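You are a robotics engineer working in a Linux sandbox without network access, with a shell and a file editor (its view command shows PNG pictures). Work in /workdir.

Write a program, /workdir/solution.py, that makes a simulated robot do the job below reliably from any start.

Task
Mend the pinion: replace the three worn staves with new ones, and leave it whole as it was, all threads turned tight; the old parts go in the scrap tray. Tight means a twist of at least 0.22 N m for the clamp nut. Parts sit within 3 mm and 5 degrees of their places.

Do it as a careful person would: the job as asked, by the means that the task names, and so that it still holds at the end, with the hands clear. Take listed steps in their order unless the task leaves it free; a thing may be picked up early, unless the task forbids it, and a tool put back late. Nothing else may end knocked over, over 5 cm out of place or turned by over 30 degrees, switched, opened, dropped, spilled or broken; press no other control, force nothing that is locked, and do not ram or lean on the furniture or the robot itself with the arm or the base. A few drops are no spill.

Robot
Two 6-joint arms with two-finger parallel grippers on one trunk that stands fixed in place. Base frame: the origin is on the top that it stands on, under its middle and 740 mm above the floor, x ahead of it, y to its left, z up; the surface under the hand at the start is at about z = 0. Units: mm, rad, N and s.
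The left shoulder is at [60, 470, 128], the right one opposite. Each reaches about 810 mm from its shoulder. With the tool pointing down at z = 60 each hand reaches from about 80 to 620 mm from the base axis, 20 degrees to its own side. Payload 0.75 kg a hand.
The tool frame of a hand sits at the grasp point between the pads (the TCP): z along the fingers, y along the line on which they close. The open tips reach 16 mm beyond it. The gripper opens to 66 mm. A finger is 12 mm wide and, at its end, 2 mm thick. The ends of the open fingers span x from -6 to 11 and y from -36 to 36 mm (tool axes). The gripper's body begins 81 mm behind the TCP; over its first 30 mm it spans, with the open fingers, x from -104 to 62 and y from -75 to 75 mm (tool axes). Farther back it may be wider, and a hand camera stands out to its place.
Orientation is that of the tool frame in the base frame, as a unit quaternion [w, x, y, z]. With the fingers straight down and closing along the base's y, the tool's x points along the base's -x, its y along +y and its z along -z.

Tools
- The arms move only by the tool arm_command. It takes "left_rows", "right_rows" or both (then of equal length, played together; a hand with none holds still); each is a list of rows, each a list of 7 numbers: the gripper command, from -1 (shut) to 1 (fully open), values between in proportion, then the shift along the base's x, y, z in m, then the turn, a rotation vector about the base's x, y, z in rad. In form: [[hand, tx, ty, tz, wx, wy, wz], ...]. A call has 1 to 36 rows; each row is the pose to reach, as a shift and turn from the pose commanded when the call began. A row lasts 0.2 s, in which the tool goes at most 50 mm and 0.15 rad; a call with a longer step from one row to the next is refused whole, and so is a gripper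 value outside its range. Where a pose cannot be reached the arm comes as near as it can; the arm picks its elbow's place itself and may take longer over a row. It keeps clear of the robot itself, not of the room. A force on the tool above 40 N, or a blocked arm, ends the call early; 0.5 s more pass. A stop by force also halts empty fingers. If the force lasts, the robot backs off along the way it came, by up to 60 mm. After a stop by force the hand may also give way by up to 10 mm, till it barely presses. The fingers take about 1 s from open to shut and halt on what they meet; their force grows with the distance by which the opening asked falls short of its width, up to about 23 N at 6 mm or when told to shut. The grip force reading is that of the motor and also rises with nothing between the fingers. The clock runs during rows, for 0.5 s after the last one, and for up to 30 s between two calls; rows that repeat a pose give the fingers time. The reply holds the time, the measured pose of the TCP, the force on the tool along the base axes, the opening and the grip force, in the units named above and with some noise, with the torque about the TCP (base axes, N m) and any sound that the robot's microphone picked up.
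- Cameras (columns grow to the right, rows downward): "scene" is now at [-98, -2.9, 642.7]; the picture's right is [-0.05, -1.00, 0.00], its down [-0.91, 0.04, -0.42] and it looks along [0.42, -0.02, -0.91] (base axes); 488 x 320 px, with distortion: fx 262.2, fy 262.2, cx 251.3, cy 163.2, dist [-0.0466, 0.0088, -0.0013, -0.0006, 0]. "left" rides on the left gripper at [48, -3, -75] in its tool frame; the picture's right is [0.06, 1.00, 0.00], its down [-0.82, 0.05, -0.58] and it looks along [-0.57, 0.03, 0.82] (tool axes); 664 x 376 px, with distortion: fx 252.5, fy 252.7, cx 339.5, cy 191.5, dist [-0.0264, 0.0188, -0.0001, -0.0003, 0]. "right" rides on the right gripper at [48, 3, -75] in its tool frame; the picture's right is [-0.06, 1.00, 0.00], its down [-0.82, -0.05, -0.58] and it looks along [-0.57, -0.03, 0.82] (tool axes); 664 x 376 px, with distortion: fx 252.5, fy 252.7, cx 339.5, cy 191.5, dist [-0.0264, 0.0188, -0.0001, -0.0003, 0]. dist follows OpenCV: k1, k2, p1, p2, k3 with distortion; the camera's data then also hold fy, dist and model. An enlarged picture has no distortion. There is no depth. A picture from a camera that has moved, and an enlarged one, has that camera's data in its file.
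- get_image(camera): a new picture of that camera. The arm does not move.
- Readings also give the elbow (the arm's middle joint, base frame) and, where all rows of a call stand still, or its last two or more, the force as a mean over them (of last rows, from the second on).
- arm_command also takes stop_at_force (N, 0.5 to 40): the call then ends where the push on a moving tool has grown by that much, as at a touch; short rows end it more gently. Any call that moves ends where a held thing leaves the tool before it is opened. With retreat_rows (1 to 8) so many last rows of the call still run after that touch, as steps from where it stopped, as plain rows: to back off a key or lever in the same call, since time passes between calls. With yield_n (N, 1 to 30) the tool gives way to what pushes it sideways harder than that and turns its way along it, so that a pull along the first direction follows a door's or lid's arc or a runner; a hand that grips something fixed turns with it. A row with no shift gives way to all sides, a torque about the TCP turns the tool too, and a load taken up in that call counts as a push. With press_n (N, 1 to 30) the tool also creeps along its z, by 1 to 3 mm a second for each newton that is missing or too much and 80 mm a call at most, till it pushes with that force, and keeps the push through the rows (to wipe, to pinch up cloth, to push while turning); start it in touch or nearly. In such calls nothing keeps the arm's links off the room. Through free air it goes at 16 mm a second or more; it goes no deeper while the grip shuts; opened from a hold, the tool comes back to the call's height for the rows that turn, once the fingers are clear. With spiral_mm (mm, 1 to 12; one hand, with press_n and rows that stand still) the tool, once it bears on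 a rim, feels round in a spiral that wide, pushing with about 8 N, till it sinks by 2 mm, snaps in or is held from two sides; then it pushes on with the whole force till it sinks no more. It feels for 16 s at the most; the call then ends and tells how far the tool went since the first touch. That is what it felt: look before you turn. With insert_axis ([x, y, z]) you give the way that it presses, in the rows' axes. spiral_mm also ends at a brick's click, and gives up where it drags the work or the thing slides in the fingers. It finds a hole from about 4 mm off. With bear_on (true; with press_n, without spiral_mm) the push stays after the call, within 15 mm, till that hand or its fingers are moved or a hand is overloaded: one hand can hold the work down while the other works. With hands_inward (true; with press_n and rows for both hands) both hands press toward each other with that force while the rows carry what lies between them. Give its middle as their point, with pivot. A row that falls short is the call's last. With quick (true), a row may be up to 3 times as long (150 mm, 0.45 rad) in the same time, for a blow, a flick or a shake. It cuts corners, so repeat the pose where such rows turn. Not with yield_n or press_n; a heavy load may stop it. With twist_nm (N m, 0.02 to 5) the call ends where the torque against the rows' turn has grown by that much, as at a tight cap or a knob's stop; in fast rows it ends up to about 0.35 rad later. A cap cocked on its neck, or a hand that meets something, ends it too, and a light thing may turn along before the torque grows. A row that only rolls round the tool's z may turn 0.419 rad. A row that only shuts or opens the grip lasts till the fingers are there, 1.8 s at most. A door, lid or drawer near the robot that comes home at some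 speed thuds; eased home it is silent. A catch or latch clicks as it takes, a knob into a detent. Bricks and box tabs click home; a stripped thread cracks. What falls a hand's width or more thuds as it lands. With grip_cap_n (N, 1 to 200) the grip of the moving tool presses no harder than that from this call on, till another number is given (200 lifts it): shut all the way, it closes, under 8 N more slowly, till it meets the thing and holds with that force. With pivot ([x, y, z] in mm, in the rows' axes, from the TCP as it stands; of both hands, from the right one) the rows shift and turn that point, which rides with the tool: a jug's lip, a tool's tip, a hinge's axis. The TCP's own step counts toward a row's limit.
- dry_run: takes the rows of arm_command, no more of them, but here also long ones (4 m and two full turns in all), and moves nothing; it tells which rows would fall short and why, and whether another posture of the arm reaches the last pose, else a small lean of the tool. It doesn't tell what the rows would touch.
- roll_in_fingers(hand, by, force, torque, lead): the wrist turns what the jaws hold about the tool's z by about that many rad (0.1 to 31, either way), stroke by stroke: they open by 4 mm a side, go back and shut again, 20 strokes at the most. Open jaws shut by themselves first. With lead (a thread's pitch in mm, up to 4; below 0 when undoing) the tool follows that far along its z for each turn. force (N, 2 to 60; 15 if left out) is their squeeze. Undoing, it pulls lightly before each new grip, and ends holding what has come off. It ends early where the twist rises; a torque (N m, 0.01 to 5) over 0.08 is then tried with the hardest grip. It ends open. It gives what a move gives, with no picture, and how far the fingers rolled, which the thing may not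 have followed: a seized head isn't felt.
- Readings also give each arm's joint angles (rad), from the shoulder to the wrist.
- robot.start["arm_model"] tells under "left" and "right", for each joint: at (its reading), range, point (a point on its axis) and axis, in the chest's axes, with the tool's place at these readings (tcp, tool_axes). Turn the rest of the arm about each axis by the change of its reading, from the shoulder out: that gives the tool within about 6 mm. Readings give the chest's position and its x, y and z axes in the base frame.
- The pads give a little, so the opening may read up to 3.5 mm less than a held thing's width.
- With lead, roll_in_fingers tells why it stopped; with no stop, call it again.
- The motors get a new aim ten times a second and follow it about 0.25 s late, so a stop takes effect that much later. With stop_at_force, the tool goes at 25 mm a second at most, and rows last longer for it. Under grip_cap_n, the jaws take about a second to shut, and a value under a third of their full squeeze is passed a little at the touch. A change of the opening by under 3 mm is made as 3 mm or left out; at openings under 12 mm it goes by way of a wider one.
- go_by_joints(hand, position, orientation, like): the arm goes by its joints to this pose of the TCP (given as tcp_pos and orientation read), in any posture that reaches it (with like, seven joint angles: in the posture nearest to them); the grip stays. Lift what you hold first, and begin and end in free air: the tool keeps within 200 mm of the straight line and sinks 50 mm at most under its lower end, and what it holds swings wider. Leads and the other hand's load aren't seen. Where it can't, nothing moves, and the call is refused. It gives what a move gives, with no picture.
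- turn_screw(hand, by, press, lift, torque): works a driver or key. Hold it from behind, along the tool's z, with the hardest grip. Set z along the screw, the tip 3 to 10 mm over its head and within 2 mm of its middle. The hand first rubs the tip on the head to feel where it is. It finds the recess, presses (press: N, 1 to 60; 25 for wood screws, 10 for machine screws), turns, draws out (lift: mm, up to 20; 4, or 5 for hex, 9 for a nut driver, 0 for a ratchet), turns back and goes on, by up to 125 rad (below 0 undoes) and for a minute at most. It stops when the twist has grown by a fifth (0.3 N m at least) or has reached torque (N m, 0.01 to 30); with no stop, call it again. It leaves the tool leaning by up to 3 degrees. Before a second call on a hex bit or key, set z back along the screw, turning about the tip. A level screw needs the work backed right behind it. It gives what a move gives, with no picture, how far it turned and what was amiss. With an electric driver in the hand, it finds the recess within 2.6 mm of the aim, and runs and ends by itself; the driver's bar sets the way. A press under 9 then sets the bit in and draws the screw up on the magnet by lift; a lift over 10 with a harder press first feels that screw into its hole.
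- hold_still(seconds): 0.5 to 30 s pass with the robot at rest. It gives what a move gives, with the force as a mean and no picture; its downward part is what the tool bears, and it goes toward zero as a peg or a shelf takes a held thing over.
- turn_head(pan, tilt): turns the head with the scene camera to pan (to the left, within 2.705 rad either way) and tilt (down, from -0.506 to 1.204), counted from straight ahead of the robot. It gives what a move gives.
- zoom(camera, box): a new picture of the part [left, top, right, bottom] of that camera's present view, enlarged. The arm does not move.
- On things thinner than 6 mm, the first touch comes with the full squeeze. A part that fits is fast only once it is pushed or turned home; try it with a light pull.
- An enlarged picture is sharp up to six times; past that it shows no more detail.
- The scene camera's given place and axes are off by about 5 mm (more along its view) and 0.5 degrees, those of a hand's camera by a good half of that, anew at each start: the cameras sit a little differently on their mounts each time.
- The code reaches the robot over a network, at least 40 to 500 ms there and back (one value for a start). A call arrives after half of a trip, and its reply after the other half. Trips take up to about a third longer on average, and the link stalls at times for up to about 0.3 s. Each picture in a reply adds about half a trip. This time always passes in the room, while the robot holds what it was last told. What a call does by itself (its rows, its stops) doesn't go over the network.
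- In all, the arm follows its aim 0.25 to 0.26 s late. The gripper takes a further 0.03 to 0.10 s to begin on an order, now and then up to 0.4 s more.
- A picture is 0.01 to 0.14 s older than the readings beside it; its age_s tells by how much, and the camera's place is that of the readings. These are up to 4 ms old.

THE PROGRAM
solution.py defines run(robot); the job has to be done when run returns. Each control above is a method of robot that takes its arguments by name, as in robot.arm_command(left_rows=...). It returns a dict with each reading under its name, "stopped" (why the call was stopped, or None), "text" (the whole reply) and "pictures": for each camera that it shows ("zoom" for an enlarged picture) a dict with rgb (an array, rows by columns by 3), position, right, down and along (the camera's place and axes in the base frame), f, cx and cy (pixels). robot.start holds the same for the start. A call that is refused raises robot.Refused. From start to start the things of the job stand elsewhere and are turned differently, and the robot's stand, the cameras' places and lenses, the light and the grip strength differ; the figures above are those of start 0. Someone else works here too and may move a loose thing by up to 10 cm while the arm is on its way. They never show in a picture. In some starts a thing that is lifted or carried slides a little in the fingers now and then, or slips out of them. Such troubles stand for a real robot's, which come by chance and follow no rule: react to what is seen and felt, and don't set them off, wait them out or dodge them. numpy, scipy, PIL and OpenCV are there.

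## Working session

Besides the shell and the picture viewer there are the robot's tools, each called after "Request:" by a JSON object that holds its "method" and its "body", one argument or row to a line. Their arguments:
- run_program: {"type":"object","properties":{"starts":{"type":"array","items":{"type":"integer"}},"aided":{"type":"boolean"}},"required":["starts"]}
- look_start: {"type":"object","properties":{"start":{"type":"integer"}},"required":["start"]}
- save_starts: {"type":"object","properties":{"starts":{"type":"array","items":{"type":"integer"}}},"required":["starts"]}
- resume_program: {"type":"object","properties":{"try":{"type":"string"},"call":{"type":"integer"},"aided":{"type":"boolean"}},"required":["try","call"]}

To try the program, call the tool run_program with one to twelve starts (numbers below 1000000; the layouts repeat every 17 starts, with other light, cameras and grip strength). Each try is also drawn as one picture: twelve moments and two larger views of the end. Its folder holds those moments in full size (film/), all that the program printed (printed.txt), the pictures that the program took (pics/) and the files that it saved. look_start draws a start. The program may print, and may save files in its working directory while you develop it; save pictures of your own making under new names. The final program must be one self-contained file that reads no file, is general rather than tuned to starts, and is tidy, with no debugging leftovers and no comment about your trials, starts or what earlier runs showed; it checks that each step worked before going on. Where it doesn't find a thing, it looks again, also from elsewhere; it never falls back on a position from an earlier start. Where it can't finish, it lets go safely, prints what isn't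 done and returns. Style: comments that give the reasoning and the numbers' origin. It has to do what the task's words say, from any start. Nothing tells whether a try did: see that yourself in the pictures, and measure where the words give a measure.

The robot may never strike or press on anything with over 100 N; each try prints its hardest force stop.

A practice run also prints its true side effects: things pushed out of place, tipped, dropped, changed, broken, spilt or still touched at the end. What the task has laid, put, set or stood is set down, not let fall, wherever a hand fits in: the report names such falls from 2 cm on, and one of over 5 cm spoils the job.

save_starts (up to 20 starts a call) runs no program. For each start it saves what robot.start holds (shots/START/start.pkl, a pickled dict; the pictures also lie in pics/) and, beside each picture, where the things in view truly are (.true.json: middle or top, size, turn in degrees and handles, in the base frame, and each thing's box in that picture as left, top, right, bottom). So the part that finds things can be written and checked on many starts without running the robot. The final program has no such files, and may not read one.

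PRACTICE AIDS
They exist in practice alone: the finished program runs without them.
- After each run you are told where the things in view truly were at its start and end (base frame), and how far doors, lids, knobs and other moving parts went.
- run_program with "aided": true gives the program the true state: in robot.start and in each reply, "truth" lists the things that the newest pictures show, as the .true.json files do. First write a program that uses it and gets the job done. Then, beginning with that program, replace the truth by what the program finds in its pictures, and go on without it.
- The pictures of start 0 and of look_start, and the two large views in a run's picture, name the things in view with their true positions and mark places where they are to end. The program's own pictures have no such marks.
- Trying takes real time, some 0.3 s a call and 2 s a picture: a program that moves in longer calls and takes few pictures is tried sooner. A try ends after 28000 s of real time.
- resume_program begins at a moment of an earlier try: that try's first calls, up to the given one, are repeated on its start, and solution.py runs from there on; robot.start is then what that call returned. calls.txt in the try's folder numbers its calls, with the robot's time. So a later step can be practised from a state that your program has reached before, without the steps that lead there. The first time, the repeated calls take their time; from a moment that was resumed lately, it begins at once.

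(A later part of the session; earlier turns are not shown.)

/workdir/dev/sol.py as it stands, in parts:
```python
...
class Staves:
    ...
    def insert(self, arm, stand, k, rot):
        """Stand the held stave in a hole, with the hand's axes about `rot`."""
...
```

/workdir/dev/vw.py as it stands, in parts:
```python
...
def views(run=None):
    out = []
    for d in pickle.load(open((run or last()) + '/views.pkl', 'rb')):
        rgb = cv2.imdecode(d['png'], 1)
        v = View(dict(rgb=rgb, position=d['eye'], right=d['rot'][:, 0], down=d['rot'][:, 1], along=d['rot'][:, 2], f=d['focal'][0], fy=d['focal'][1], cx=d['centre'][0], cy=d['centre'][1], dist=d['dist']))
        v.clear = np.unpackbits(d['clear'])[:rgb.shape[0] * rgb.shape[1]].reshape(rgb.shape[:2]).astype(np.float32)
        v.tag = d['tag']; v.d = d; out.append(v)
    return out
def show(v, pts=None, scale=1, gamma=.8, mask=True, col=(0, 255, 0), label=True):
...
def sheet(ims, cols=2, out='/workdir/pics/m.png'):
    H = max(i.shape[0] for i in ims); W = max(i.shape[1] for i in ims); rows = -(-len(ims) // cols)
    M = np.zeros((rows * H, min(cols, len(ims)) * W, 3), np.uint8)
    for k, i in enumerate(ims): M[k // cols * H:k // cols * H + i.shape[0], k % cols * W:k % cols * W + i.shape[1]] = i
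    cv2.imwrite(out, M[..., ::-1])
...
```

Request:
{"method": "run_program", "body": {
  "starts": [17,18,19,20,21,22,23,24,25,26],
  "aided": true
}}

```text
start 17: the program ran to its end; ended at 455 s after 162 calls; force stops 0; side effects: none; picture: runs/031_start17/film.png
truly, at the start (base frame, mm): pale stave middle [298.0, 333.0, 54.0], turned -94.0 degrees; pale stave middle [230.0, 75.0, 76.0], turned -90.0 degrees; pale stave middle [294.0, 273.0, 54.0], turned -94.0 degrees; pale stave middle [160.0, 75.0, 76.0], turned -90.0 degrees; pale stave middle [290.0, 213.0, 54.0], turned -94.0 degrees; pale stave middle [160.0, 5.0, 76.0], turned -90.0 degrees; top disc middle [195.0, 40.0, 133.0], turned -90.0 degrees; clamp nut middle [195.0, 40.0, 165.0], turned -90.0 degrees; worn stave middle [145.0, 40.0, 76.0], turned -90.0 degrees; scrap top [234.0, -188.0, 4.0], turned -118.0 degrees; stave rack middle [294.0, 273.0, 8.0], turned -94.0 degrees; lantern leaflet middle [459.0, -210.0, 133.0], turned -90.0 degrees; scrap tray middle [234.0, -188.0, 18.0], turned -118.0 degrees
truly, at the end (base frame, mm): pale stave middle [202.0, -16.0, 77.0], turned -90.0 degrees; pale stave middle [298.0, 333.0, 54.0], turned -94.0 degrees; pale stave middle [245.0, 40.0, 76.0], turned -91.0 degrees; pale stave middle [322.0, 169.0, 10.0], turned 83.0 degrees; pale stave middle [294.0, 273.0, 54.0], turned -94.0 degrees; pale stave middle [173.0, 37.0, 48.0], turned -170.0 degrees; pale stave middle [290.0, 213.0, 54.0], turned -94.0 degrees; pale stave middle [155.0, -6.0, 77.0], turned -89.0 degrees; top disc middle [128.0, 93.0, 54.0], turned -85.0 degrees; clamp nut middle [379.0, 23.0, 9.0], turned -167.0 degrees; worn stave middle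 [230.0, 5.0, 76.0], turned -90.0 degrees; worn stave middle [226.0, 62.0, 48.0], turned 83.0 degrees; worn stave middle [165.0, 16.0, 67.0], turned -101.0 degrees; scrap top [234.0, -188.0, 4.0], turned -118.0 degrees; stave rack middle [294.0, 273.0, 8.0], turned -94.0 degrees; lantern leaflet middle [478.0, -212.0, 133.0], turned -94.0 degrees

start 18: the program ran to its end; ended at 401 s after 151 calls; force stops 0; side effects: none; picture: runs/031_start18/film.png
truly, at the start (base frame, mm): pale stave middle [245.0, -60.0, 76.0], turned -90.0 degrees; pale stave middle [402.0, 280.0, 54.0], turned -108.0 degrees; pale stave middle [280.0, 25.0, 76.0], turned -90.0 degrees; pale stave middle [384.0, 223.0, 54.0], turned -108.0 degrees; pale stave middle [210.0, 25.0, 76.0], turned -90.0 degrees; pale stave middle [365.0, 166.0, 54.0], turned -108.0 degrees; pale stave middle [210.0, -45.0, 76.0], turned -90.0 degrees; top disc middle [245.0, -10.0, 133.0], turned -90.0 degrees; clamp nut middle [245.0, -10.0, 165.0], turned -90.0 degrees; worn stave middle [280.0, -45.0, 76.0], turned -90.0 degrees; worn stave middle [245.0, 40.0, 76.0], turned -90.0 degrees; worn stave middle [195.0, -10.0, 76.0], turned -90.0 degrees; scrap top [218.0, -265.0, 4.0], turned -106.0 degrees; stave rack middle [384.0, 223.0, 8.0], turned -108.0 degrees; scrap tray middle [218.0, -265.0, 18.0], turned -106.0 degrees; lantern leaflet middle [510.0, -273.0, 133.0], turned -101.0 degrees
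truly, at the end (base frame, mm): pale stave middle [252.0, -53.0, 77.0], turned -90.0 degrees; pale stave middle [402.0, 280.0, 54.0], turned -108.0 degrees; pale stave middle [295.0, -10.0, 76.0], turned -90.0 degrees; pale stave middle [280.0, 25.0, 76.0], turned -90.0 degrees; pale stave middle [384.0, 223.0, 54.0], turned -108.0 degrees; pale stave middle [210.0, 25.0, 76.0], turned -90.0 degrees; pale stave middle [365.0, 166.0, 54.0], turned -108.0 degrees; pale stave middle [219.0, -36.0, 78.0], turned -88.0 degrees; top disc middle [183.0, -75.0, 68.0], turned -76.0 degrees; clamp nut middle [362.0, -134.0, 13.0], turned -129.0 degrees; worn stave middle [280.0, -45.0, 76.0], turned -90.0 degrees; worn stave middle [245.0, 40.0, 76.0], turned -90.0 degrees; worn stave middle [202.0, -3.0, 77.0], turned -89.0 degrees; scrap top [218.0, -265.0, 4.0], turned -106.0 degrees; lantern leaflet middle [510.0, -273.0, 133.0], turned -101.0 degrees; scrap tray middle [218.0, -265.0, 18.0], turned -106.0 degrees

start 19: the program ran to its end; ended at 503 s after 166 calls; force stops 0; side effects: none; picture: runs/031_start19/film.png
truly, at the start (base frame, mm): pale stave middle [121.0, 337.0, 54.0], turned -83.0 degrees; pale stave middle [128.0, 277.0, 54.0], turned -83.0 degrees; pale stave middle [135.0, 217.0, 54.0], turned -83.0 degrees; pale stave middle [110.0, 5.0, 76.0], turned -90.0 degrees; top disc middle [145.0, 40.0, 133.0], turned -90.0 degrees; clamp nut middle [145.0, 40.0, 165.0], turned -90.0 degrees; worn stave middle [95.0, 40.0, 76.0], turned -90.0 degrees; scrap top [152.0, -180.0, 4.0], turned -126.0 degrees; stave rack middle [128.0, 277.0, 8.0], turned -83.0 degrees; lantern leaflet middle [401.0, -137.0, 133.0], turned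 -96.0 degrees
truly, at the end (base frame, mm): pale stave middle [145.0, -10.0, 76.0], turned -90.0 degrees; pale stave middle [121.0, 337.0, 54.0], turned -83.0 degrees; pale stave middle [195.0, 40.0, 76.0], turned -90.0 degrees; pale stave middle [180.0, 75.0, 76.0], turned -90.0 degrees; pale stave middle [128.0, 277.0, 54.0], turned -83.0 degrees; pale stave middle [110.0, 75.0, 76.0], turned -90.0 degrees; pale stave middle [135.0, 217.0, 54.0], turned -83.0 degrees; pale stave middle [110.0, 5.0, 76.0], turned -90.0 degrees; top disc middle [264.0, 150.0, 19.0], turned -91.0 degrees; clamp nut middle [234.0, 316.0, 13.0], turned -20.0 degrees; worn stave middle [180.0, 5.0, 76.0], turned -90.0 degrees; worn stave middle [145.0, 90.0, 76.0], turned -90.0 degrees; worn stave middle [95.0, 40.0, 76.0], turned -90.0 degrees; scrap top [152.0, -180.0, 4.0], turned -126.0 degrees; lantern leaflet middle [401.0, -137.0, 133.0], turned -96.0 degrees; stave rack middle [128.0, 277.0, 8.0], turned -83.0 degrees

start 20: the program ran to its end; ended at 414 s after 162 calls; force stops 0; side effects: none; picture: runs/031_start20/film.png
truly, at the start (base frame, mm): pale stave middle [354.0, 307.0, 54.0], turned -95.0 degrees; pale stave middle [349.0, 247.0, 54.0], turned -95.0 degrees; pale stave middle [160.0, 75.0, 76.0], turned -90.0 degrees; pale stave middle [344.0, 187.0, 54.0], turned -95.0 degrees; pale stave middle [160.0, 5.0, 76.0], turned -90.0 degrees; top disc middle [195.0, 40.0, 133.0], turned -90.0 degrees; clamp nut middle [195.0, 40.0, 165.0], turned -90.0 degrees; worn stave middle [145.0, 40.0, 76.0], turned -90.0 degrees; scrap top [164.0, -217.0, 4.0], turned -60.0 degrees; stave rack middle [349.0, 247.0, 8.0], turned -95.0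 degrees; scrap tray middle [164.0, -217.0, 18.0], turned -60.0 degrees; lantern leaflet middle [511.0, -145.0, 133.0], turned -87.0 degrees
truly, at the end (base frame, mm): pale stave middle [195.0, -10.0, 76.0], turned -90.0 degrees; pale stave middle [354.0, 307.0, 54.0], turned -95.0 degrees; pale stave middle [245.0, 40.0, 76.0], turned -90.0 degrees; pale stave middle [230.0, 75.0, 76.0], turned -90.0 degrees; pale stave middle [349.0, 247.0, 54.0], turned -95.0 degrees; pale stave middle [160.0, 75.0, 76.0], turned -90.0 degrees; pale stave middle [344.0, 187.0, 54.0], turned -95.0 degrees; pale stave middle [160.0, 5.0, 76.0], turned -90.0 degrees; top disc middle [88.0, 290.0, 19.0], turned 160.0 degrees; clamp nut middle [218.0, 194.0, 13.0], turned -14.0 degrees; worn stave middle [230.0, 5.0, 76.0], turned -90.0 degrees; worn stave middle [195.0, 90.0, 76.0], turned -90.0 degrees; worn stave middle [145.0, 40.0, 76.0], turned -90.0 degrees; scrap top [164.0, -217.0, 4.0], turned -60.0 degrees; stave rack middle [349.0, 247.0, 8.0], turned -95.0 degrees; scrap tray middle [164.0, -217.0, 18.0], turned -60.0 degrees

start 21: the program ran to its end; ended at 410 s after 161 calls; force stops 0; side effects: none; picture: runs/031_start21/film.png
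truly, at the start (base frame, mm): pale stave middle [376.0, 271.0, 54.0], turned -59.0 degrees; pale stave middle [280.0, 75.0, 76.0], turned -90.0 degrees; pale stave middle [407.0, 219.0, 54.0], turned -59.0 degrees; pale stave middle [210.0, 75.0, 76.0], turned -90.0 degrees; pale stave middle [438.0, 168.0, 54.0], turned -59.0 degrees; pale stave middle [210.0, 5.0, 76.0], turned -90.0 degrees; top disc middle [245.0, 40.0, 133.0], turned -90.0 degrees; clamp nut middle [245.0, 40.0, 165.0], turned -90.0 degrees; worn stave middle [280.0, 5.0, 76.0], turned -90.0 degrees; worn stave middle [245.0, 90.0, 76.0], turned -90.0 degrees; worn stave middle [195.0, 40.0, 76.0], turned -90.0 degrees; scrap top [289.0, -172.0, 4.0], turned -59.0 degrees; stave rack middle [407.0, 219.0, 8.0], turned -59.0 degrees; lantern leaflet middle [536.0, -228.0, 133.0], turned -100.0 degrees; scrap tray middle [289.0, -172.0, 18.0], turned -59.0 degrees
truly, at the end (base frame, mm): pale stave middle [245.0, -10.0, 76.0], turned -90.0 degrees; pale stave middle [376.0, 271.0, 54.0], turned -59.0 degrees; pale stave middle [295.0, 40.0, 76.0], turned -90.0 degrees; pale stave middle [280.0, 75.0, 76.0], turned -90.0 degrees; pale stave middle [407.0, 219.0, 54.0], turned -59.0 degrees; pale stave middle [210.0, 75.0, 76.0], turned -90.0 degrees; pale stave middle [438.0, 168.0, 54.0], turned -59.0 degrees; pale stave middle [210.0, 5.0, 76.0], turned -90.0 degrees; top disc middle [151.0, 310.0, 19.0], turned 132.0 degrees; clamp nut middle [134.0, 116.0, 13.0], turned -12.0 degrees; worn stave middle [280.0, 5.0, 76.0], turned -90.0 degrees; worn stave middle [245.0, 90.0, 76.0], turned -90.0 degrees; worn stave middle [195.0, 40.0, 76.0], turned -90.0 degrees; scrap top [289.0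, -172.0, 4.0], turned -59.0 degrees; lantern leaflet middle [536.0, -228.0, 133.0], turned -100.0 degrees; stave rack middle [407.0, 219.0, 8.0], turned -59.0 degrees

start 22: the program ran to its end; ended at 396 s after 144 calls; force stops 0; side effects: none; picture: runs/031_start22/film.png
truly, at the start (base frame, mm): pale stave middle [196.0, 330.0, 54.0], turned -112.0 degrees; pale stave middle [280.0, 25.0, 76.0], turned -90.0 degrees; pale stave middle [174.0, 275.0, 54.0], turned -112.0 degrees; pale stave middle [210.0, 25.0, 76.0], turned -90.0 degrees; pale stave middle [152.0, 219.0, 54.0], turned -112.0 degrees; pale stave middle [210.0, -45.0, 76.0], turned -90.0 degrees; top disc middle [245.0, -10.0, 133.0], turned -90.0 degrees; clamp nut middle [245.0, -10.0, 165.0], turned -90.0 degrees; worn stave middle [280.0, -45.0, 76.0], turned -90.0 degrees; worn stave middle [245.0, 40.0, 76.0], turned -90.0 degrees; worn stave middle [195.0, -10.0, 76.0], turned -90.0 degrees; scrap top [300.0, -205.0, 4.0], turned -105.0 degrees; stave rack middle [174.0, 275.0, 8.0], turned -112.0 degrees; scrap tray middle [300.0, -205.0, 18.0], turned -105.0 degrees; lantern leaflet middle [544.0, -191.0, 133.0], turned -91.0 degrees
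truly, at the end (base frame, mm): pale stave middle [254.0, -46.0, 77.0], turned -105.0 degrees; pale stave middle [196.0, 330.0, 54.0], turned -112.0 degrees; pale stave middle [295.0, -10.0, 76.0], turned -90.0 degrees; pale stave middle [280.0, 25.0, 76.0], turned -90.0 degrees; pale stave middle [174.0, 275.0, 54.0], turned -112.0 degrees; pale stave middle [210.0, 25.0, 76.0], turned -88.0 degrees; pale stave middle [152.0, 219.0, 54.0], turned -112.0 degrees; pale stave middle [219.0, -36.0, 78.0], turned -88.0 degrees; top disc middle [185.0, -71.0, 69.0], turned -72.0 degrees; clamp nut middle [246.0, -245.0, 17.0], turned -129.0 degrees; worn stave middle [290.0, -40.0, 77.0], turned -89.0 degrees; worn stave middle [245.0, 40.0, 76.0], turned -90.0 degrees; worn stave middle [204.0, -2.0, 77.0], turned -83.0 degrees; scrap top [300.0, -205.0, 4.0], turned -105.0 degrees; stave rack middle [174.0, 275.0, 8.0], turned -112.0 degrees; scrap tray middle [300.0, -205.0, 18.0], turned -105.0 degrees

start 23: the program ran to its end; ended at 424 s after 153 calls; force stops 0; side effects: none; picture: runs/031_start23/film.png
truly, at the start (base frame, mm): pale stave middle [114.0, 330.0, 54.0], turned -68.0 degrees; pale stave middle [230.0, 75.0, 76.0], turned -90.0 degrees; pale stave middle [137.0, 274.0, 54.0], turned -68.0 degrees; pale stave middle [160.0, 75.0, 76.0], turned -90.0 degrees; pale stave middle [160.0, 219.0, 54.0], turned -68.0 degrees; pale stave middle [160.0, 5.0, 76.0], turned -90.0 degrees; top disc middle [195.0, 40.0, 133.0], turned -90.0 degrees; clamp nut middle [195.0, 40.0, 165.0], turned -90.0 degrees; worn stave middle [145.0, 40.0, 76.0], turned -90.0 degrees; scrap top [213.0, -235.0, 4.0], turned -75.0 degrees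; stave rack middle [137.0, 274.0, 8.0], turned -68.0 degrees; scrap tray middle [213.0, -235.0, 18.0], turned -75.0 degrees; lantern leaflet middle [453.0, -101.0, 133.0], turned -91.0 degrees
truly, at the end (base frame, mm): pale stave middle [195.0, -10.0, 76.0], turned -90.0 degrees; pale stave middle [114.0, 330.0, 54.0], turned -68.0 degrees; pale stave middle [245.0, 40.0, 76.0], turned -90.0 degrees; pale stave middle [230.0, 75.0, 76.0], turned -90.0 degrees; pale stave middle [137.0, 274.0, 54.0], turned -68.0 degrees; pale stave middle [160.0, 75.0, 76.0], turned -90.0 degrees; pale stave middle [160.0, 219.0, 54.0], turned -68.0 degrees; pale stave middle [160.0, 5.0, 76.0], turned -90.0 degrees; top disc middle [287.0, 240.0, 19.0], turned 51.0 degrees; clamp nut middle [138.0, 117.0, 13.0], turned -34.0 degrees; worn stave middle [230.0, 5.0, 76.0], turned -90.0 degrees; worn stave middle [195.0, 90.0, 76.0], turned -90.0 degrees; worn stave middle [145.0, 40.0, 76.0], turned -90.0 degrees; scrap top [213.0, -235.0, 4.0], turned -75.0 degrees; scrap tray middle [213.0, -235.0, 18.0], turned -75.0 degrees; stave rack middle [137.0, 274.0, 8.0], turned -68.0 degrees

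start 24: the program ran to its end; ended at 401 s after 139 calls; force stops 1, the hardest at 46 N; side effects: none; picture: runs/031_start24/film.png
truly, at the start (base frame, mm): pale stave middle [122.0, 299.0, 54.0], turned -55.0 degrees; pale stave middle [230.0, 75.0, 76.0], turned -90.0 degrees; pale stave middle [157.0, 250.0, 54.0], turned -55.0 degrees; pale stave middle [160.0, 75.0, 76.0], turned -90.0 degrees; pale stave middle [191.0, 201.0, 54.0], turned -55.0 degrees; pale stave middle [160.0, 5.0, 76.0], turned -90.0 degrees; top disc middle [195.0, 40.0, 133.0], turned -90.0 degrees; clamp nut middle [195.0, 40.0, 165.0], turned -90.0 degrees; worn stave middle [230.0, 5.0, 76.0], turned -90.0 degrees; worn stave middle [145.0, 40.0, 76.0], turned -90.0 degrees; scrap top [253.0, -251.0, 4.0], turned -74.0 degrees; stave rack middle [157.0, 250.0, 8.0], turned -55.0 degrees; scrap tray middle [253.0, -251.0, 18.0], turned -74.0 degrees; lantern leaflet middle [474.0, -215.0, 133.0], turned -94.0 degrees
truly, at the end (base frame, mm): pale stave middle [195.0, -10.0, 76.0], turned -90.0 degrees; pale stave middle [122.0, 299.0, 54.0], turned -55.0 degrees; pale stave middle [245.0, 39.0, 76.0], turned -90.0 degrees; pale stave middle [231.0, 75.0, 76.0], turned -90.0 degrees; pale stave middle [157.0, 250.0, 54.0], turned -55.0 degrees; pale stave middle [160.0, 75.0, 76.0], turned -90.0 degrees; pale stave middle [191.0, 201.0, 54.0], turned -55.0 degrees; pale stave middle [160.0, 5.0, 76.0], turned -90.0 degrees; top disc middle [195.0, 40.0, 133.0], turned -91.0 degrees; clamp nut middle [271.0, 97.0, 9.0], turned -143.0 degrees; worn stave middle [230.0, 5.0, 76.0], turned -90.0 degrees; worn stave middle [195.0, 90.0, 76.0],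 turned -90.0 degrees; worn stave middle [145.0, 40.0, 76.0], turned -90.0 degrees; scrap top [253.0, -251.0, 4.0], turned -74.0 degrees; stave rack middle [157.0, 250.0, 8.0], turned -55.0 degrees; scrap tray middle [253.0, -251.0, 18.0], turned -74.0 degrees
ath>.Mishap: the left arm was stopped: stopped in row 23 (left hand): the force on the tool passed its limit at 46 N (the readings are from after the stop); the commanded pose is now the measured one

start 25: the program ran to its end; ended at 485 s after 170 calls; force stops 0; side effects: none; picture: runs/031_start25/film.png
truly, at the start (base frame, mm): pale stave middle [245.0, -10.0, 76.0], turned -90.0 degrees; pale stave middle [133.0, 230.0, 54.0], turned -89.0 degrees; pale stave middle [280.0, 75.0, 76.0], turned -90.0 degrees; pale stave middle [134.0, 170.0, 54.0], turned -89.0 degrees; pale stave middle [210.0, 75.0, 76.0], turned -90.0 degrees; pale stave middle [135.0, 110.0, 54.0], turned -89.0 degrees; pale stave middle [210.0, 5.0, 76.0], turned -90.0 degrees; top disc middle [245.0, 40.0, 133.0], turned -90.0 degrees; clamp nut middle [245.0, 40.0, 165.0], turned -90.0 degrees; worn stave middle [280.0, 5.0, 76.0], turned -90.0 degrees; worn stave middle [245.0, 90.0, 76.0], turned -90.0 degrees; worn stave middle [195.0, 40.0, 76.0], turned -90.0 degrees; scrap top [221.0, -259.0, 4.0], turned -113.0 degrees; stave rack middle [134.0, 170.0, 8.0], turned -89.0 degrees; scrap tray middle [221.0, -259.0, 18.0], turned -113.0 degrees
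truly, at the end (base frame, mm): pale stave middle [245.0, -10.0, 76.0], turned -89.0 degrees; pale stave middle [133.0, 230.0, 54.0], turned -89.0 degrees; pale stave middle [295.0, 40.0, 76.0], turned -89.0 degrees; pale stave middle [269.0, 37.0, 48.0], turned -13.0 degrees; pale stave middle [134.0, 170.0, 54.0], turned -89.0 degrees; pale stave middle [210.0, 75.0, 76.0], turned -90.0 degrees; pale stave middle [135.0, 110.0, 54.0], turned -89.0 degrees; pale stave middle [210.0, 5.0, 76.0], turned -90.0 degrees; top disc middle [322.0, 330.0, 19.0], turned -5.0 degrees; clamp nut middle [409.0, 163.0, 13.0], turned -134.0 degrees; worn stave middle [284.0, -11.0, 77.0], turned -93.0 degrees; worn stave middle [243.0, 74.0, 77.0], turned -73.0 degrees; worn stave middle [195.0, 40.0, 76.0], turned -90.0 degrees; scrap top [221.0, -259.0, 4.0], turned -113.0 degrees; scrap tray middle [221.0, -259.0, 18.0], turned -113.0 degrees; stave rack middle [134.0, 170.0, 8.0], turned -89.0 degrees

start 26: the program ran to its end; ended at 462 s after 166 calls; force stops 0; side effects: none; picture: runs/031_start26/film.png
truly, at the start (base frame, mm): pale stave middle [295.0, -60.0, 76.0], turned -90.0 degrees; pale stave middle [228.0, 289.0, 54.0], turned -114.0 degrees; pale stave middle [330.0, 25.0, 76.0], turned -90.0 degrees; pale stave middle [203.0, 234.0, 54.0], turned -114.0 degrees; pale stave middle [260.0, 25.0, 76.0], turned -90.0 degrees; pale stave middle [179.0, 179.0, 54.0], turned -114.0 degrees; pale stave middle [260.0, -45.0, 76.0], turned -90.0 degrees; top disc middle [295.0, -10.0, 133.0], turned -90.0 degrees; clamp nut middle [295.0, -10.0, 165.0], turned -90.0 degrees; worn stave middle [330.0, -45.0, 76.0], turned -90.0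 degrees; worn stave middle [295.0, 40.0, 76.0], turned -90.0 degrees; worn stave middle [245.0, -10.0, 76.0], turned -90.0 degrees; scrap top [257.0, -291.0, 4.0], turned -87.0 degrees; stave rack middle [203.0, 234.0, 8.0], turned -114.0 degrees; scrap tray middle [257.0, -291.0, 18.0], turned -87.0 degrees; lantern leaflet middle [582.0, -183.0, 133.0], turned -88.0 degrees
truly, at the end (base frame, mm): pale stave middle [295.0, -60.0, 76.0], turned -90.0 degrees; pale stave middle [228.0, 289.0, 54.0], turned -114.0 degrees; pale stave middle [345.0, -10.0, 76.0], turned -90.0 degrees; pale stave middle [330.0, 25.0, 76.0], turned -90.0 degrees; pale stave middle [203.0, 234.0, 54.0], turned -114.0 degrees; pale stave middle [260.0, 25.0, 76.0], turned -90.0 degrees; pale stave middle [179.0, 179.0, 54.0], turned -114.0 degrees; pale stave middle [260.0, -45.0, 76.0], turned -90.0 degrees; top disc middle [279.0, -419.0, 40.0], turned -107.0 degrees; clamp nut middle [369.0, -109.0, 13.0], turned 26.0 degrees; worn stave middle [330.0, -45.0, 76.0], turned -90.0 degrees; worn stave middle [295.0, 40.0, 76.0], turned -90.0 degrees; worn stave middle [245.0, -10.0, 76.0], turned -90.0 degrees; scrap top [257.0, -291.0, 4.0], turned -88.0 degrees; scrap tray middle [257.0, -291.0, 18.0], turned -88.0 degrees; stave rack middle [203.0, 234.0, 8.0], turned -114.0 degrees
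34, in main
    t = record(robot, b, 'disc')
  File "solution.py", line 1997, in record
    b.out.wait(2.0); come_clear(b.out)
    ^^^^^^^^^^
AttributeError: 'NoneType' object has no attribute 'wait'
```

```bash
cd /workdir && for s in 17 18 19 20 21 22 23 24 25 26; do echo "--- $s"; grep -h "DROP\|SPOT\|STOPPED\|!!" runs/031_start$s/say.txt | cut -c1-260; done; tail -32 runs/031_start24/say.txt | cut -c1-200 | head -24
```

```text
--- 17
[86 241s] SPOT [ 82. 240.   0.]
[87 241s] SPOT [388. 132.   0.]
[123 348s] DROP at [291.71  88.77 228.54] from centre 114.40
[130 364s] DROPPED nut [('clamp nut', [379.0, 22.0, 9.0], 123, -168.0)] []
[138 388s] SPOT [ 82. 240.   0.]
[148 416s] DROP at [108.16 191.6  229.22] from centre 169.65
[155 430s] DROPPED disc [('top disc', [128.0, 93.0, 54.0], 33, -85.0)] [([202.0, -16.0, 77.0], 12), ([322.0, 169.0, 10.0], 90), ([173.0, 37.0, 48.0], 90), ([155.0, -6.0, 77.0], 16), ([226.0, 62.0, 48.0], 90), ([165.0, 16.0, 67.0], 57)]
--- 18
[82 223s] SPOT [  64. -174.    0.]
[83 223s] SPOT [ 361. -138.    0.]
[110 297s] DROP at [ 348.02 -124.27  226.66] from centre 157.92
[117 313s] DROPPED nut [('clamp nut', [362.0, -134.0, 13.0], 0, -129.0)] []
[125 335s] SPOT [  64. -174.    0.]
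[137 365s] DROP at [147.52 -95.94 229.49] from centre 126.34
[144 380s] DROPPED disc [('top disc', [183.0, -75.0, 68.0], 55, -76.0)] [([252.0, -53.0, 77.0], 13), ([219.0, -36.0, 78.0], 18), ([202.0, -3.0, 77.0], 13)]
--- 19
[87 264s] SPOT [307. 213.   0.]
[88 264s] SPOT [253. 393.   0.]
[125 389s] DROP at [245.77 369.19 225.92] from centre 341.89
[132 405s] DROPPED nut [('clamp nut', [234.0, 316.0, 13.0], 0, -20.0)] []
[140 428s] SPOT [316. 204.   0.]
[152 465s] DROP at [295.74 184.12 232.19] from centre 206.41
[159 480s] DROPPED disc [('top disc', [264.0, 150.0, 19.0], 0, -91.0)] []
--- 20
[81 211s] SPOT [136. 249.   0.]
[82 211s] SPOT [253. 393.   0.]
[120 315s] DROP at [229.4  236.32 228.29] from centre 203.77
[127 329s] DROPPED nut [('clamp nut', [218.0, 194.0, 13.0], 0, -14.0)] []
[135 349s] SPOT [ 64. 213.   0.]
[148 380s] DROP at [113.66 148.09 229.33] from centre 141.56
[155 394s] DROPPED disc [('top disc', [88.0, 290.0, 19.0], 180, 160.0)] []
--- 21
[79 203s] SPOT [208. 258.   0.]
[80 203s] SPOT [ 64. 159.   0.]
[119 309s] DROP at [ 95.48 138.26 228.72] from centre 180.91
[126 324s] DROPPED nut [('clamp nut', [134.0, 116.0, 13.0], 0, -12.0)] []
[134 347s] SPOT [208. 258.   0.]
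[147 378s] DROP at [222.01 181.57 232.32] from centre 145.67
[154 391s] DROPPED disc [('top disc', [151.0, 310.0, 19.0], 180, 132.0)] []
--- 22
[78 219s] SPOT [  82. -174.    0.]
[79 219s] SPOT [ 244. -390.    0.]
[105 295s] DROP at [ 243.38 -303.76  227.89] from centre 288.05
[112 311s] DROPPED nut [('clamp nut', [246.0, -245.0, 17.0], 0, -129.0)] []
[120 332s] SPOT [  82. -174.    0.]
[130 359s] DROP at [ 154.38 -102.71  229.37] from centre 123.26
[137 374s] DROPPED disc [('top disc', [185.0, -71.0, 69.0], 58, -72.0)] [([254.0, -46.0, 77.0], 23), ([219.0, -36.0, 78.0], 18), ([290.0, -40.0, 77.0], 15), ([204.0, -2.0, 77.0], 17)]
--- 23
[76 215s] SPOT [325. 240.   0.]
[77 215s] SPOT [ 64. 159.   0.]
[114 324s] DROP at [129.43  97.87 227.89] from centre 80.77
[121 340s] DROPPED nut [('clamp nut', [138.0, 117.0, 13.0], 113, -34.0)] []
[129 363s] SPOT [325. 240.   0.]
[139 390s] DROP at [271.82 160.21 230.54] from centre 144.28
[146 404s] DROPPED disc [('top disc', [287.0, 240.0, 19.0], 180, 51.0)] []
--- 24
[81 235s] SPOT [370. 213.   0.]
[82 235s] SPOT [ 64. 177.   0.]
[106 309s] STOPPED arm_command stopped in row 5 (left hand): the held thing left the tool; the commanded pose is now the measured one
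[106 309s] !! Mishap the left arm was stopped: stopped in row 5 (left hand): the held thing left the tool; the commanded pose is now the measured one play<follow
[115 330s] SPOT [370. 213.   0.]
[116 330s] SPOT [ 64. 177.   0.]
[127 366s] DROP at [177.31  62.5  227.17] from centre 27.81
[134 382s] DROPPED nut [('clamp nut', [271.0, 97.0, 9.0], 123, -143.0)] []
[139 401s] STOPPED arm_command stopped in row 23 (left hand): the force on the tool passed its limit at 46 N (the readings are from after the stop); the commanded pose is now the measured one
[139 401s] !! Mishap the left arm was stopped: stopped in row 23 (left hand): the force on the tool passed its limit at 46 N (the readings are from after the stop); the commanded pose is now the measured one play<follow
--- 25
[90 257s] SPOT [316. 258.   0.]
[91 257s] SPOT [469. 150.   0.]
[128 372s] DROP at [300.96  71.46 226.91] from centre 59.82
[135 389s] DROPPED nut [('clamp nut', [409.0, 163.0, 13.0], 0, -134.0)] []
[143 413s] SPOT [307. 267.   0.]
[156 448s] DROP at [270.88 124.94 231.58] from centre 82.86
[163 464s] DROPPED disc [('top disc', [322.0, 330.0, 19.0], 0, -5.0)] [([269.0, 37.0, 48.0], 90), ([284.0, -11.0, 77.0], 22), ([243.0, 74.0, 77.0], 22)]
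--- 26
[92 258s] SPOT [  82. -174.    0.]
[93 258s] SPOT [ 397. -165.    0.]
[134 378s] DROP at [ 384.8  -147.    229.24] from centre 169.35
[141 394s] DROPPED nut [('clamp nut', [369.0, -109.0, 13.0], 0, 26.0)] []
[149 418s] SPOT [  82. -174.    0.]
[159 445s] !! Mishap the right arm cannot reach [292.  -4. 233.] line<glide
[163 455s] SPOT [  82. -174.    0.]
[165 460s] DROP at [ 241.55 -347.36  227.83] from centre 343.10
[137 395s]   l.travel (1) look_round pos [256.5 181.2 169. ] lag [-0.8 -1.   1.4] w 66.00 tz 0.07 
[139 401s] STOPPED arm_command stopped in row 23 (left hand): the force on the tool passed its limit at 46 N (the readings are from after the stop); the commanded pose is now the measured one
[139 401s] TEXT arm_command ['stops so far: 1, the hardest at 46 N', 'stopped in row 23 (left hand): the force on the tool passed its limit at 46 N (the readings are from after the stop); the commande
[139 401s] !! Mishap the left arm was stopped: stopped in row 23 (left hand): the force on the tool passed its limit at 46 N (the readings are from after the stop); the commanded pose is now the measu
[139 401s] Traceback (most recent call last):
  File "solution.py", line 2039, in run
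    try: main(Spy(robot))
         ~~~~^^^^^^^^^^^^
  File "solution.py", line 2030, in main
    t = record(robot, b, 'nut')
  File "solution.py", line 2010, in record
    keep('lost', b.look_down(arm, c, b.facing(arm, c), *((130, 2.0) if name == 'nut' else (190, None))), truth=robot.truth, name=name, place=c)
                 ~~~~~~~~~~~^^^^^^^^^^^^^^^^^^^^^^^^^^^^^^^^^^^^^^^^^^^^^^^^^^^^^^^^^^^^^^^^^^^^^^^^^^^
  File "solution.py", line 1150, in look_down
    self.use(arm).travel(*self.vantage(arm, place, side, distance), height)
    ~~~~~~~~~~~~~~~~~~~~^^^^^^^^^^^^^^^^^^^^^^^^^^^^^^^^^^^^^^^^^^^^^^^^^^^
  File "solution.py", line 1961, in _g
    c0 = CLOCK[0]; r = f(self, *a, **k); after(self, a, k, r, CLOCK[0] - c0, _caller()); return r
                       ~^^^^^^^^^^^^^^^
  File "solution.py", line 809, in travel
    self.swing(*up, *self.way_up(pos, rot, height)[::-1], (pos, rot))
    ~~~~~~~~~~^^^^^^^^^^^^^^^^^^^^^^^^^^^^^^^^^^^^^^^^^^^^^^^^^^^^^^^
  File "solution.py", line 800, in swing
    self.follow(goals)
```

```bash
cd /workdir && cat > dev/t16.py <<'EOF'
import sys; sys.path.insert(0,'/workdir/dev')
from vw import *
ims = []
for s in (17, 18, 19, 21, 22, 23, 25, 26):
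    V = [v for v in views(f'/workdir/runs/031_start{s}') if v.tag == 'overview']
    ims.append(show(V[-1], None, 1.0, mask=False))
sheet(ims, 3)
EOF
python3 dev/t16.py; grep -n "travel" runs/031_start17/say.txt | tail -16 | cut -c1-150
```

```text
98:[99 279s]   l.travel (1) look_down pos [195.6  36.5 225.6] lag [ 0.8 -0.6  0.4] w 66.10 tz 0.07 
100:[101 285s]   l.travel (1) come_down pos [186.3  41.4 211.3] lag [-1.1  0.6  0.3] w 66.10 tz 0.02 
108:[111 316s]   l.travel (1) look_down pos [194.4  36.7 226.8] lag [-0.5  0.   0.1] w 66.10 tz 0.03 
110:[113 322s]   l.travel (1) come_down pos [186.2  41.1 212.6] lag [-1.3  0.3  0.9] w 66.10 tz 0.05 
122:[129 364s]   l.travel (1) use pos [287.9 400.4 320.7] lag [-2.1  0.4  0.7] w 66.10 tz -0.05 
124:[131 369s]   l.travel (1) look_round pos [292.4  61.8 176.3] lag [-1.6  0.8  0.6] w 66.10 tz -0.02 
125:[133 375s]   l.travel (1) look_round pos [298.2 -21.3 179.2] lag [-1.2 -0.4  2.9] w 66.10 tz 0.06 
126:[135 381s]   l.travel (1) look_down pos [380.1  19.   64.5] lag [ 0.9 -0.9  0.9] w 66.10 tz -0.08 
129:[137 388s]   l.travel (1) use pos [288.7 400.4 320.8] lag [-1.3  0.4  0.8] w 66.10 tz 0.00 
131:[139 394s]   l.travel (1) look_down pos [176.7  46.3 242.8] lag [-1.9 -1.2 -0.8] w 66.10 tz 0.05 
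133:[141 398s]   l.travel (1) come_down pos [190.8  39.1 179.6] lag [ 0.3 -0.2 -0.3] w 66.10 tz 0.00 
143:[154 430s]   l.travel (1) use pos [289.4 400.5 320.7] lag [-0.6  0.5  0.7] w 65.80 tz -0.04 
145:[156 436s]   l.travel (1) look_round pos [ 50.9 148.3 219.2] lag [-2.1  0.3 -1.4] w 65.80 tz 0.09 
146:[158 442s]   l.travel (1) look_round pos [138.7 179.  221.5] lag [ 1.2 -0.   0.8] w 65.80 tz -0.05 
147:[160 448s]   l.travel (1) look_down pos [111.4 102.  168.4] lag [-1.1  0.5 -0.2] w 65.80 tz 0.05 
148:[162 455s]   l.travel (1) use pos [288.8 400.6 319.6] lag [-1.2  0.6 -0.4] w 65.80 tz -0.05 
```

View /workdir/pics/m.png

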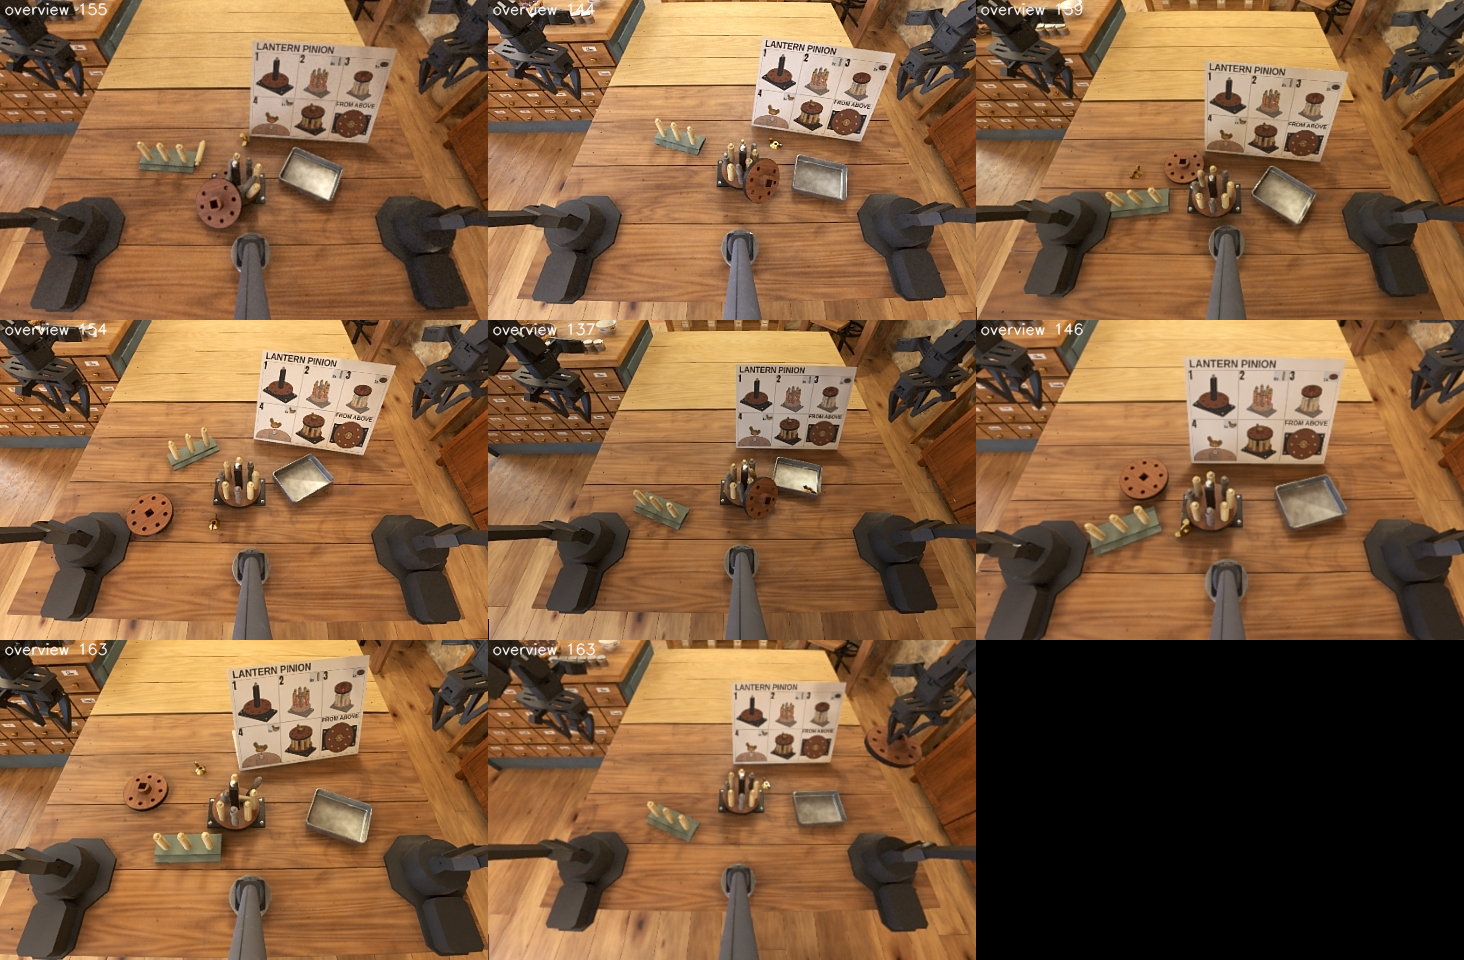

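```bash
cd /workdir; ls; wc -l dev/src/*.py
```

```text
dev
mont.py
pics
runs
shots
solution.py
start0
   82 dev/src/00_head.py
  338 dev/src/10_view.py
  112 dev/src/20_parts.py
   53 dev/src/25_room.py
  387 dev/src/30_arm.py
  194 dev/src/40_bench.py
  228 dev/src/50_clamp.py
  421 dev/src/60_staves.py
   73 dev/src/70_job.py
 1888 total
```

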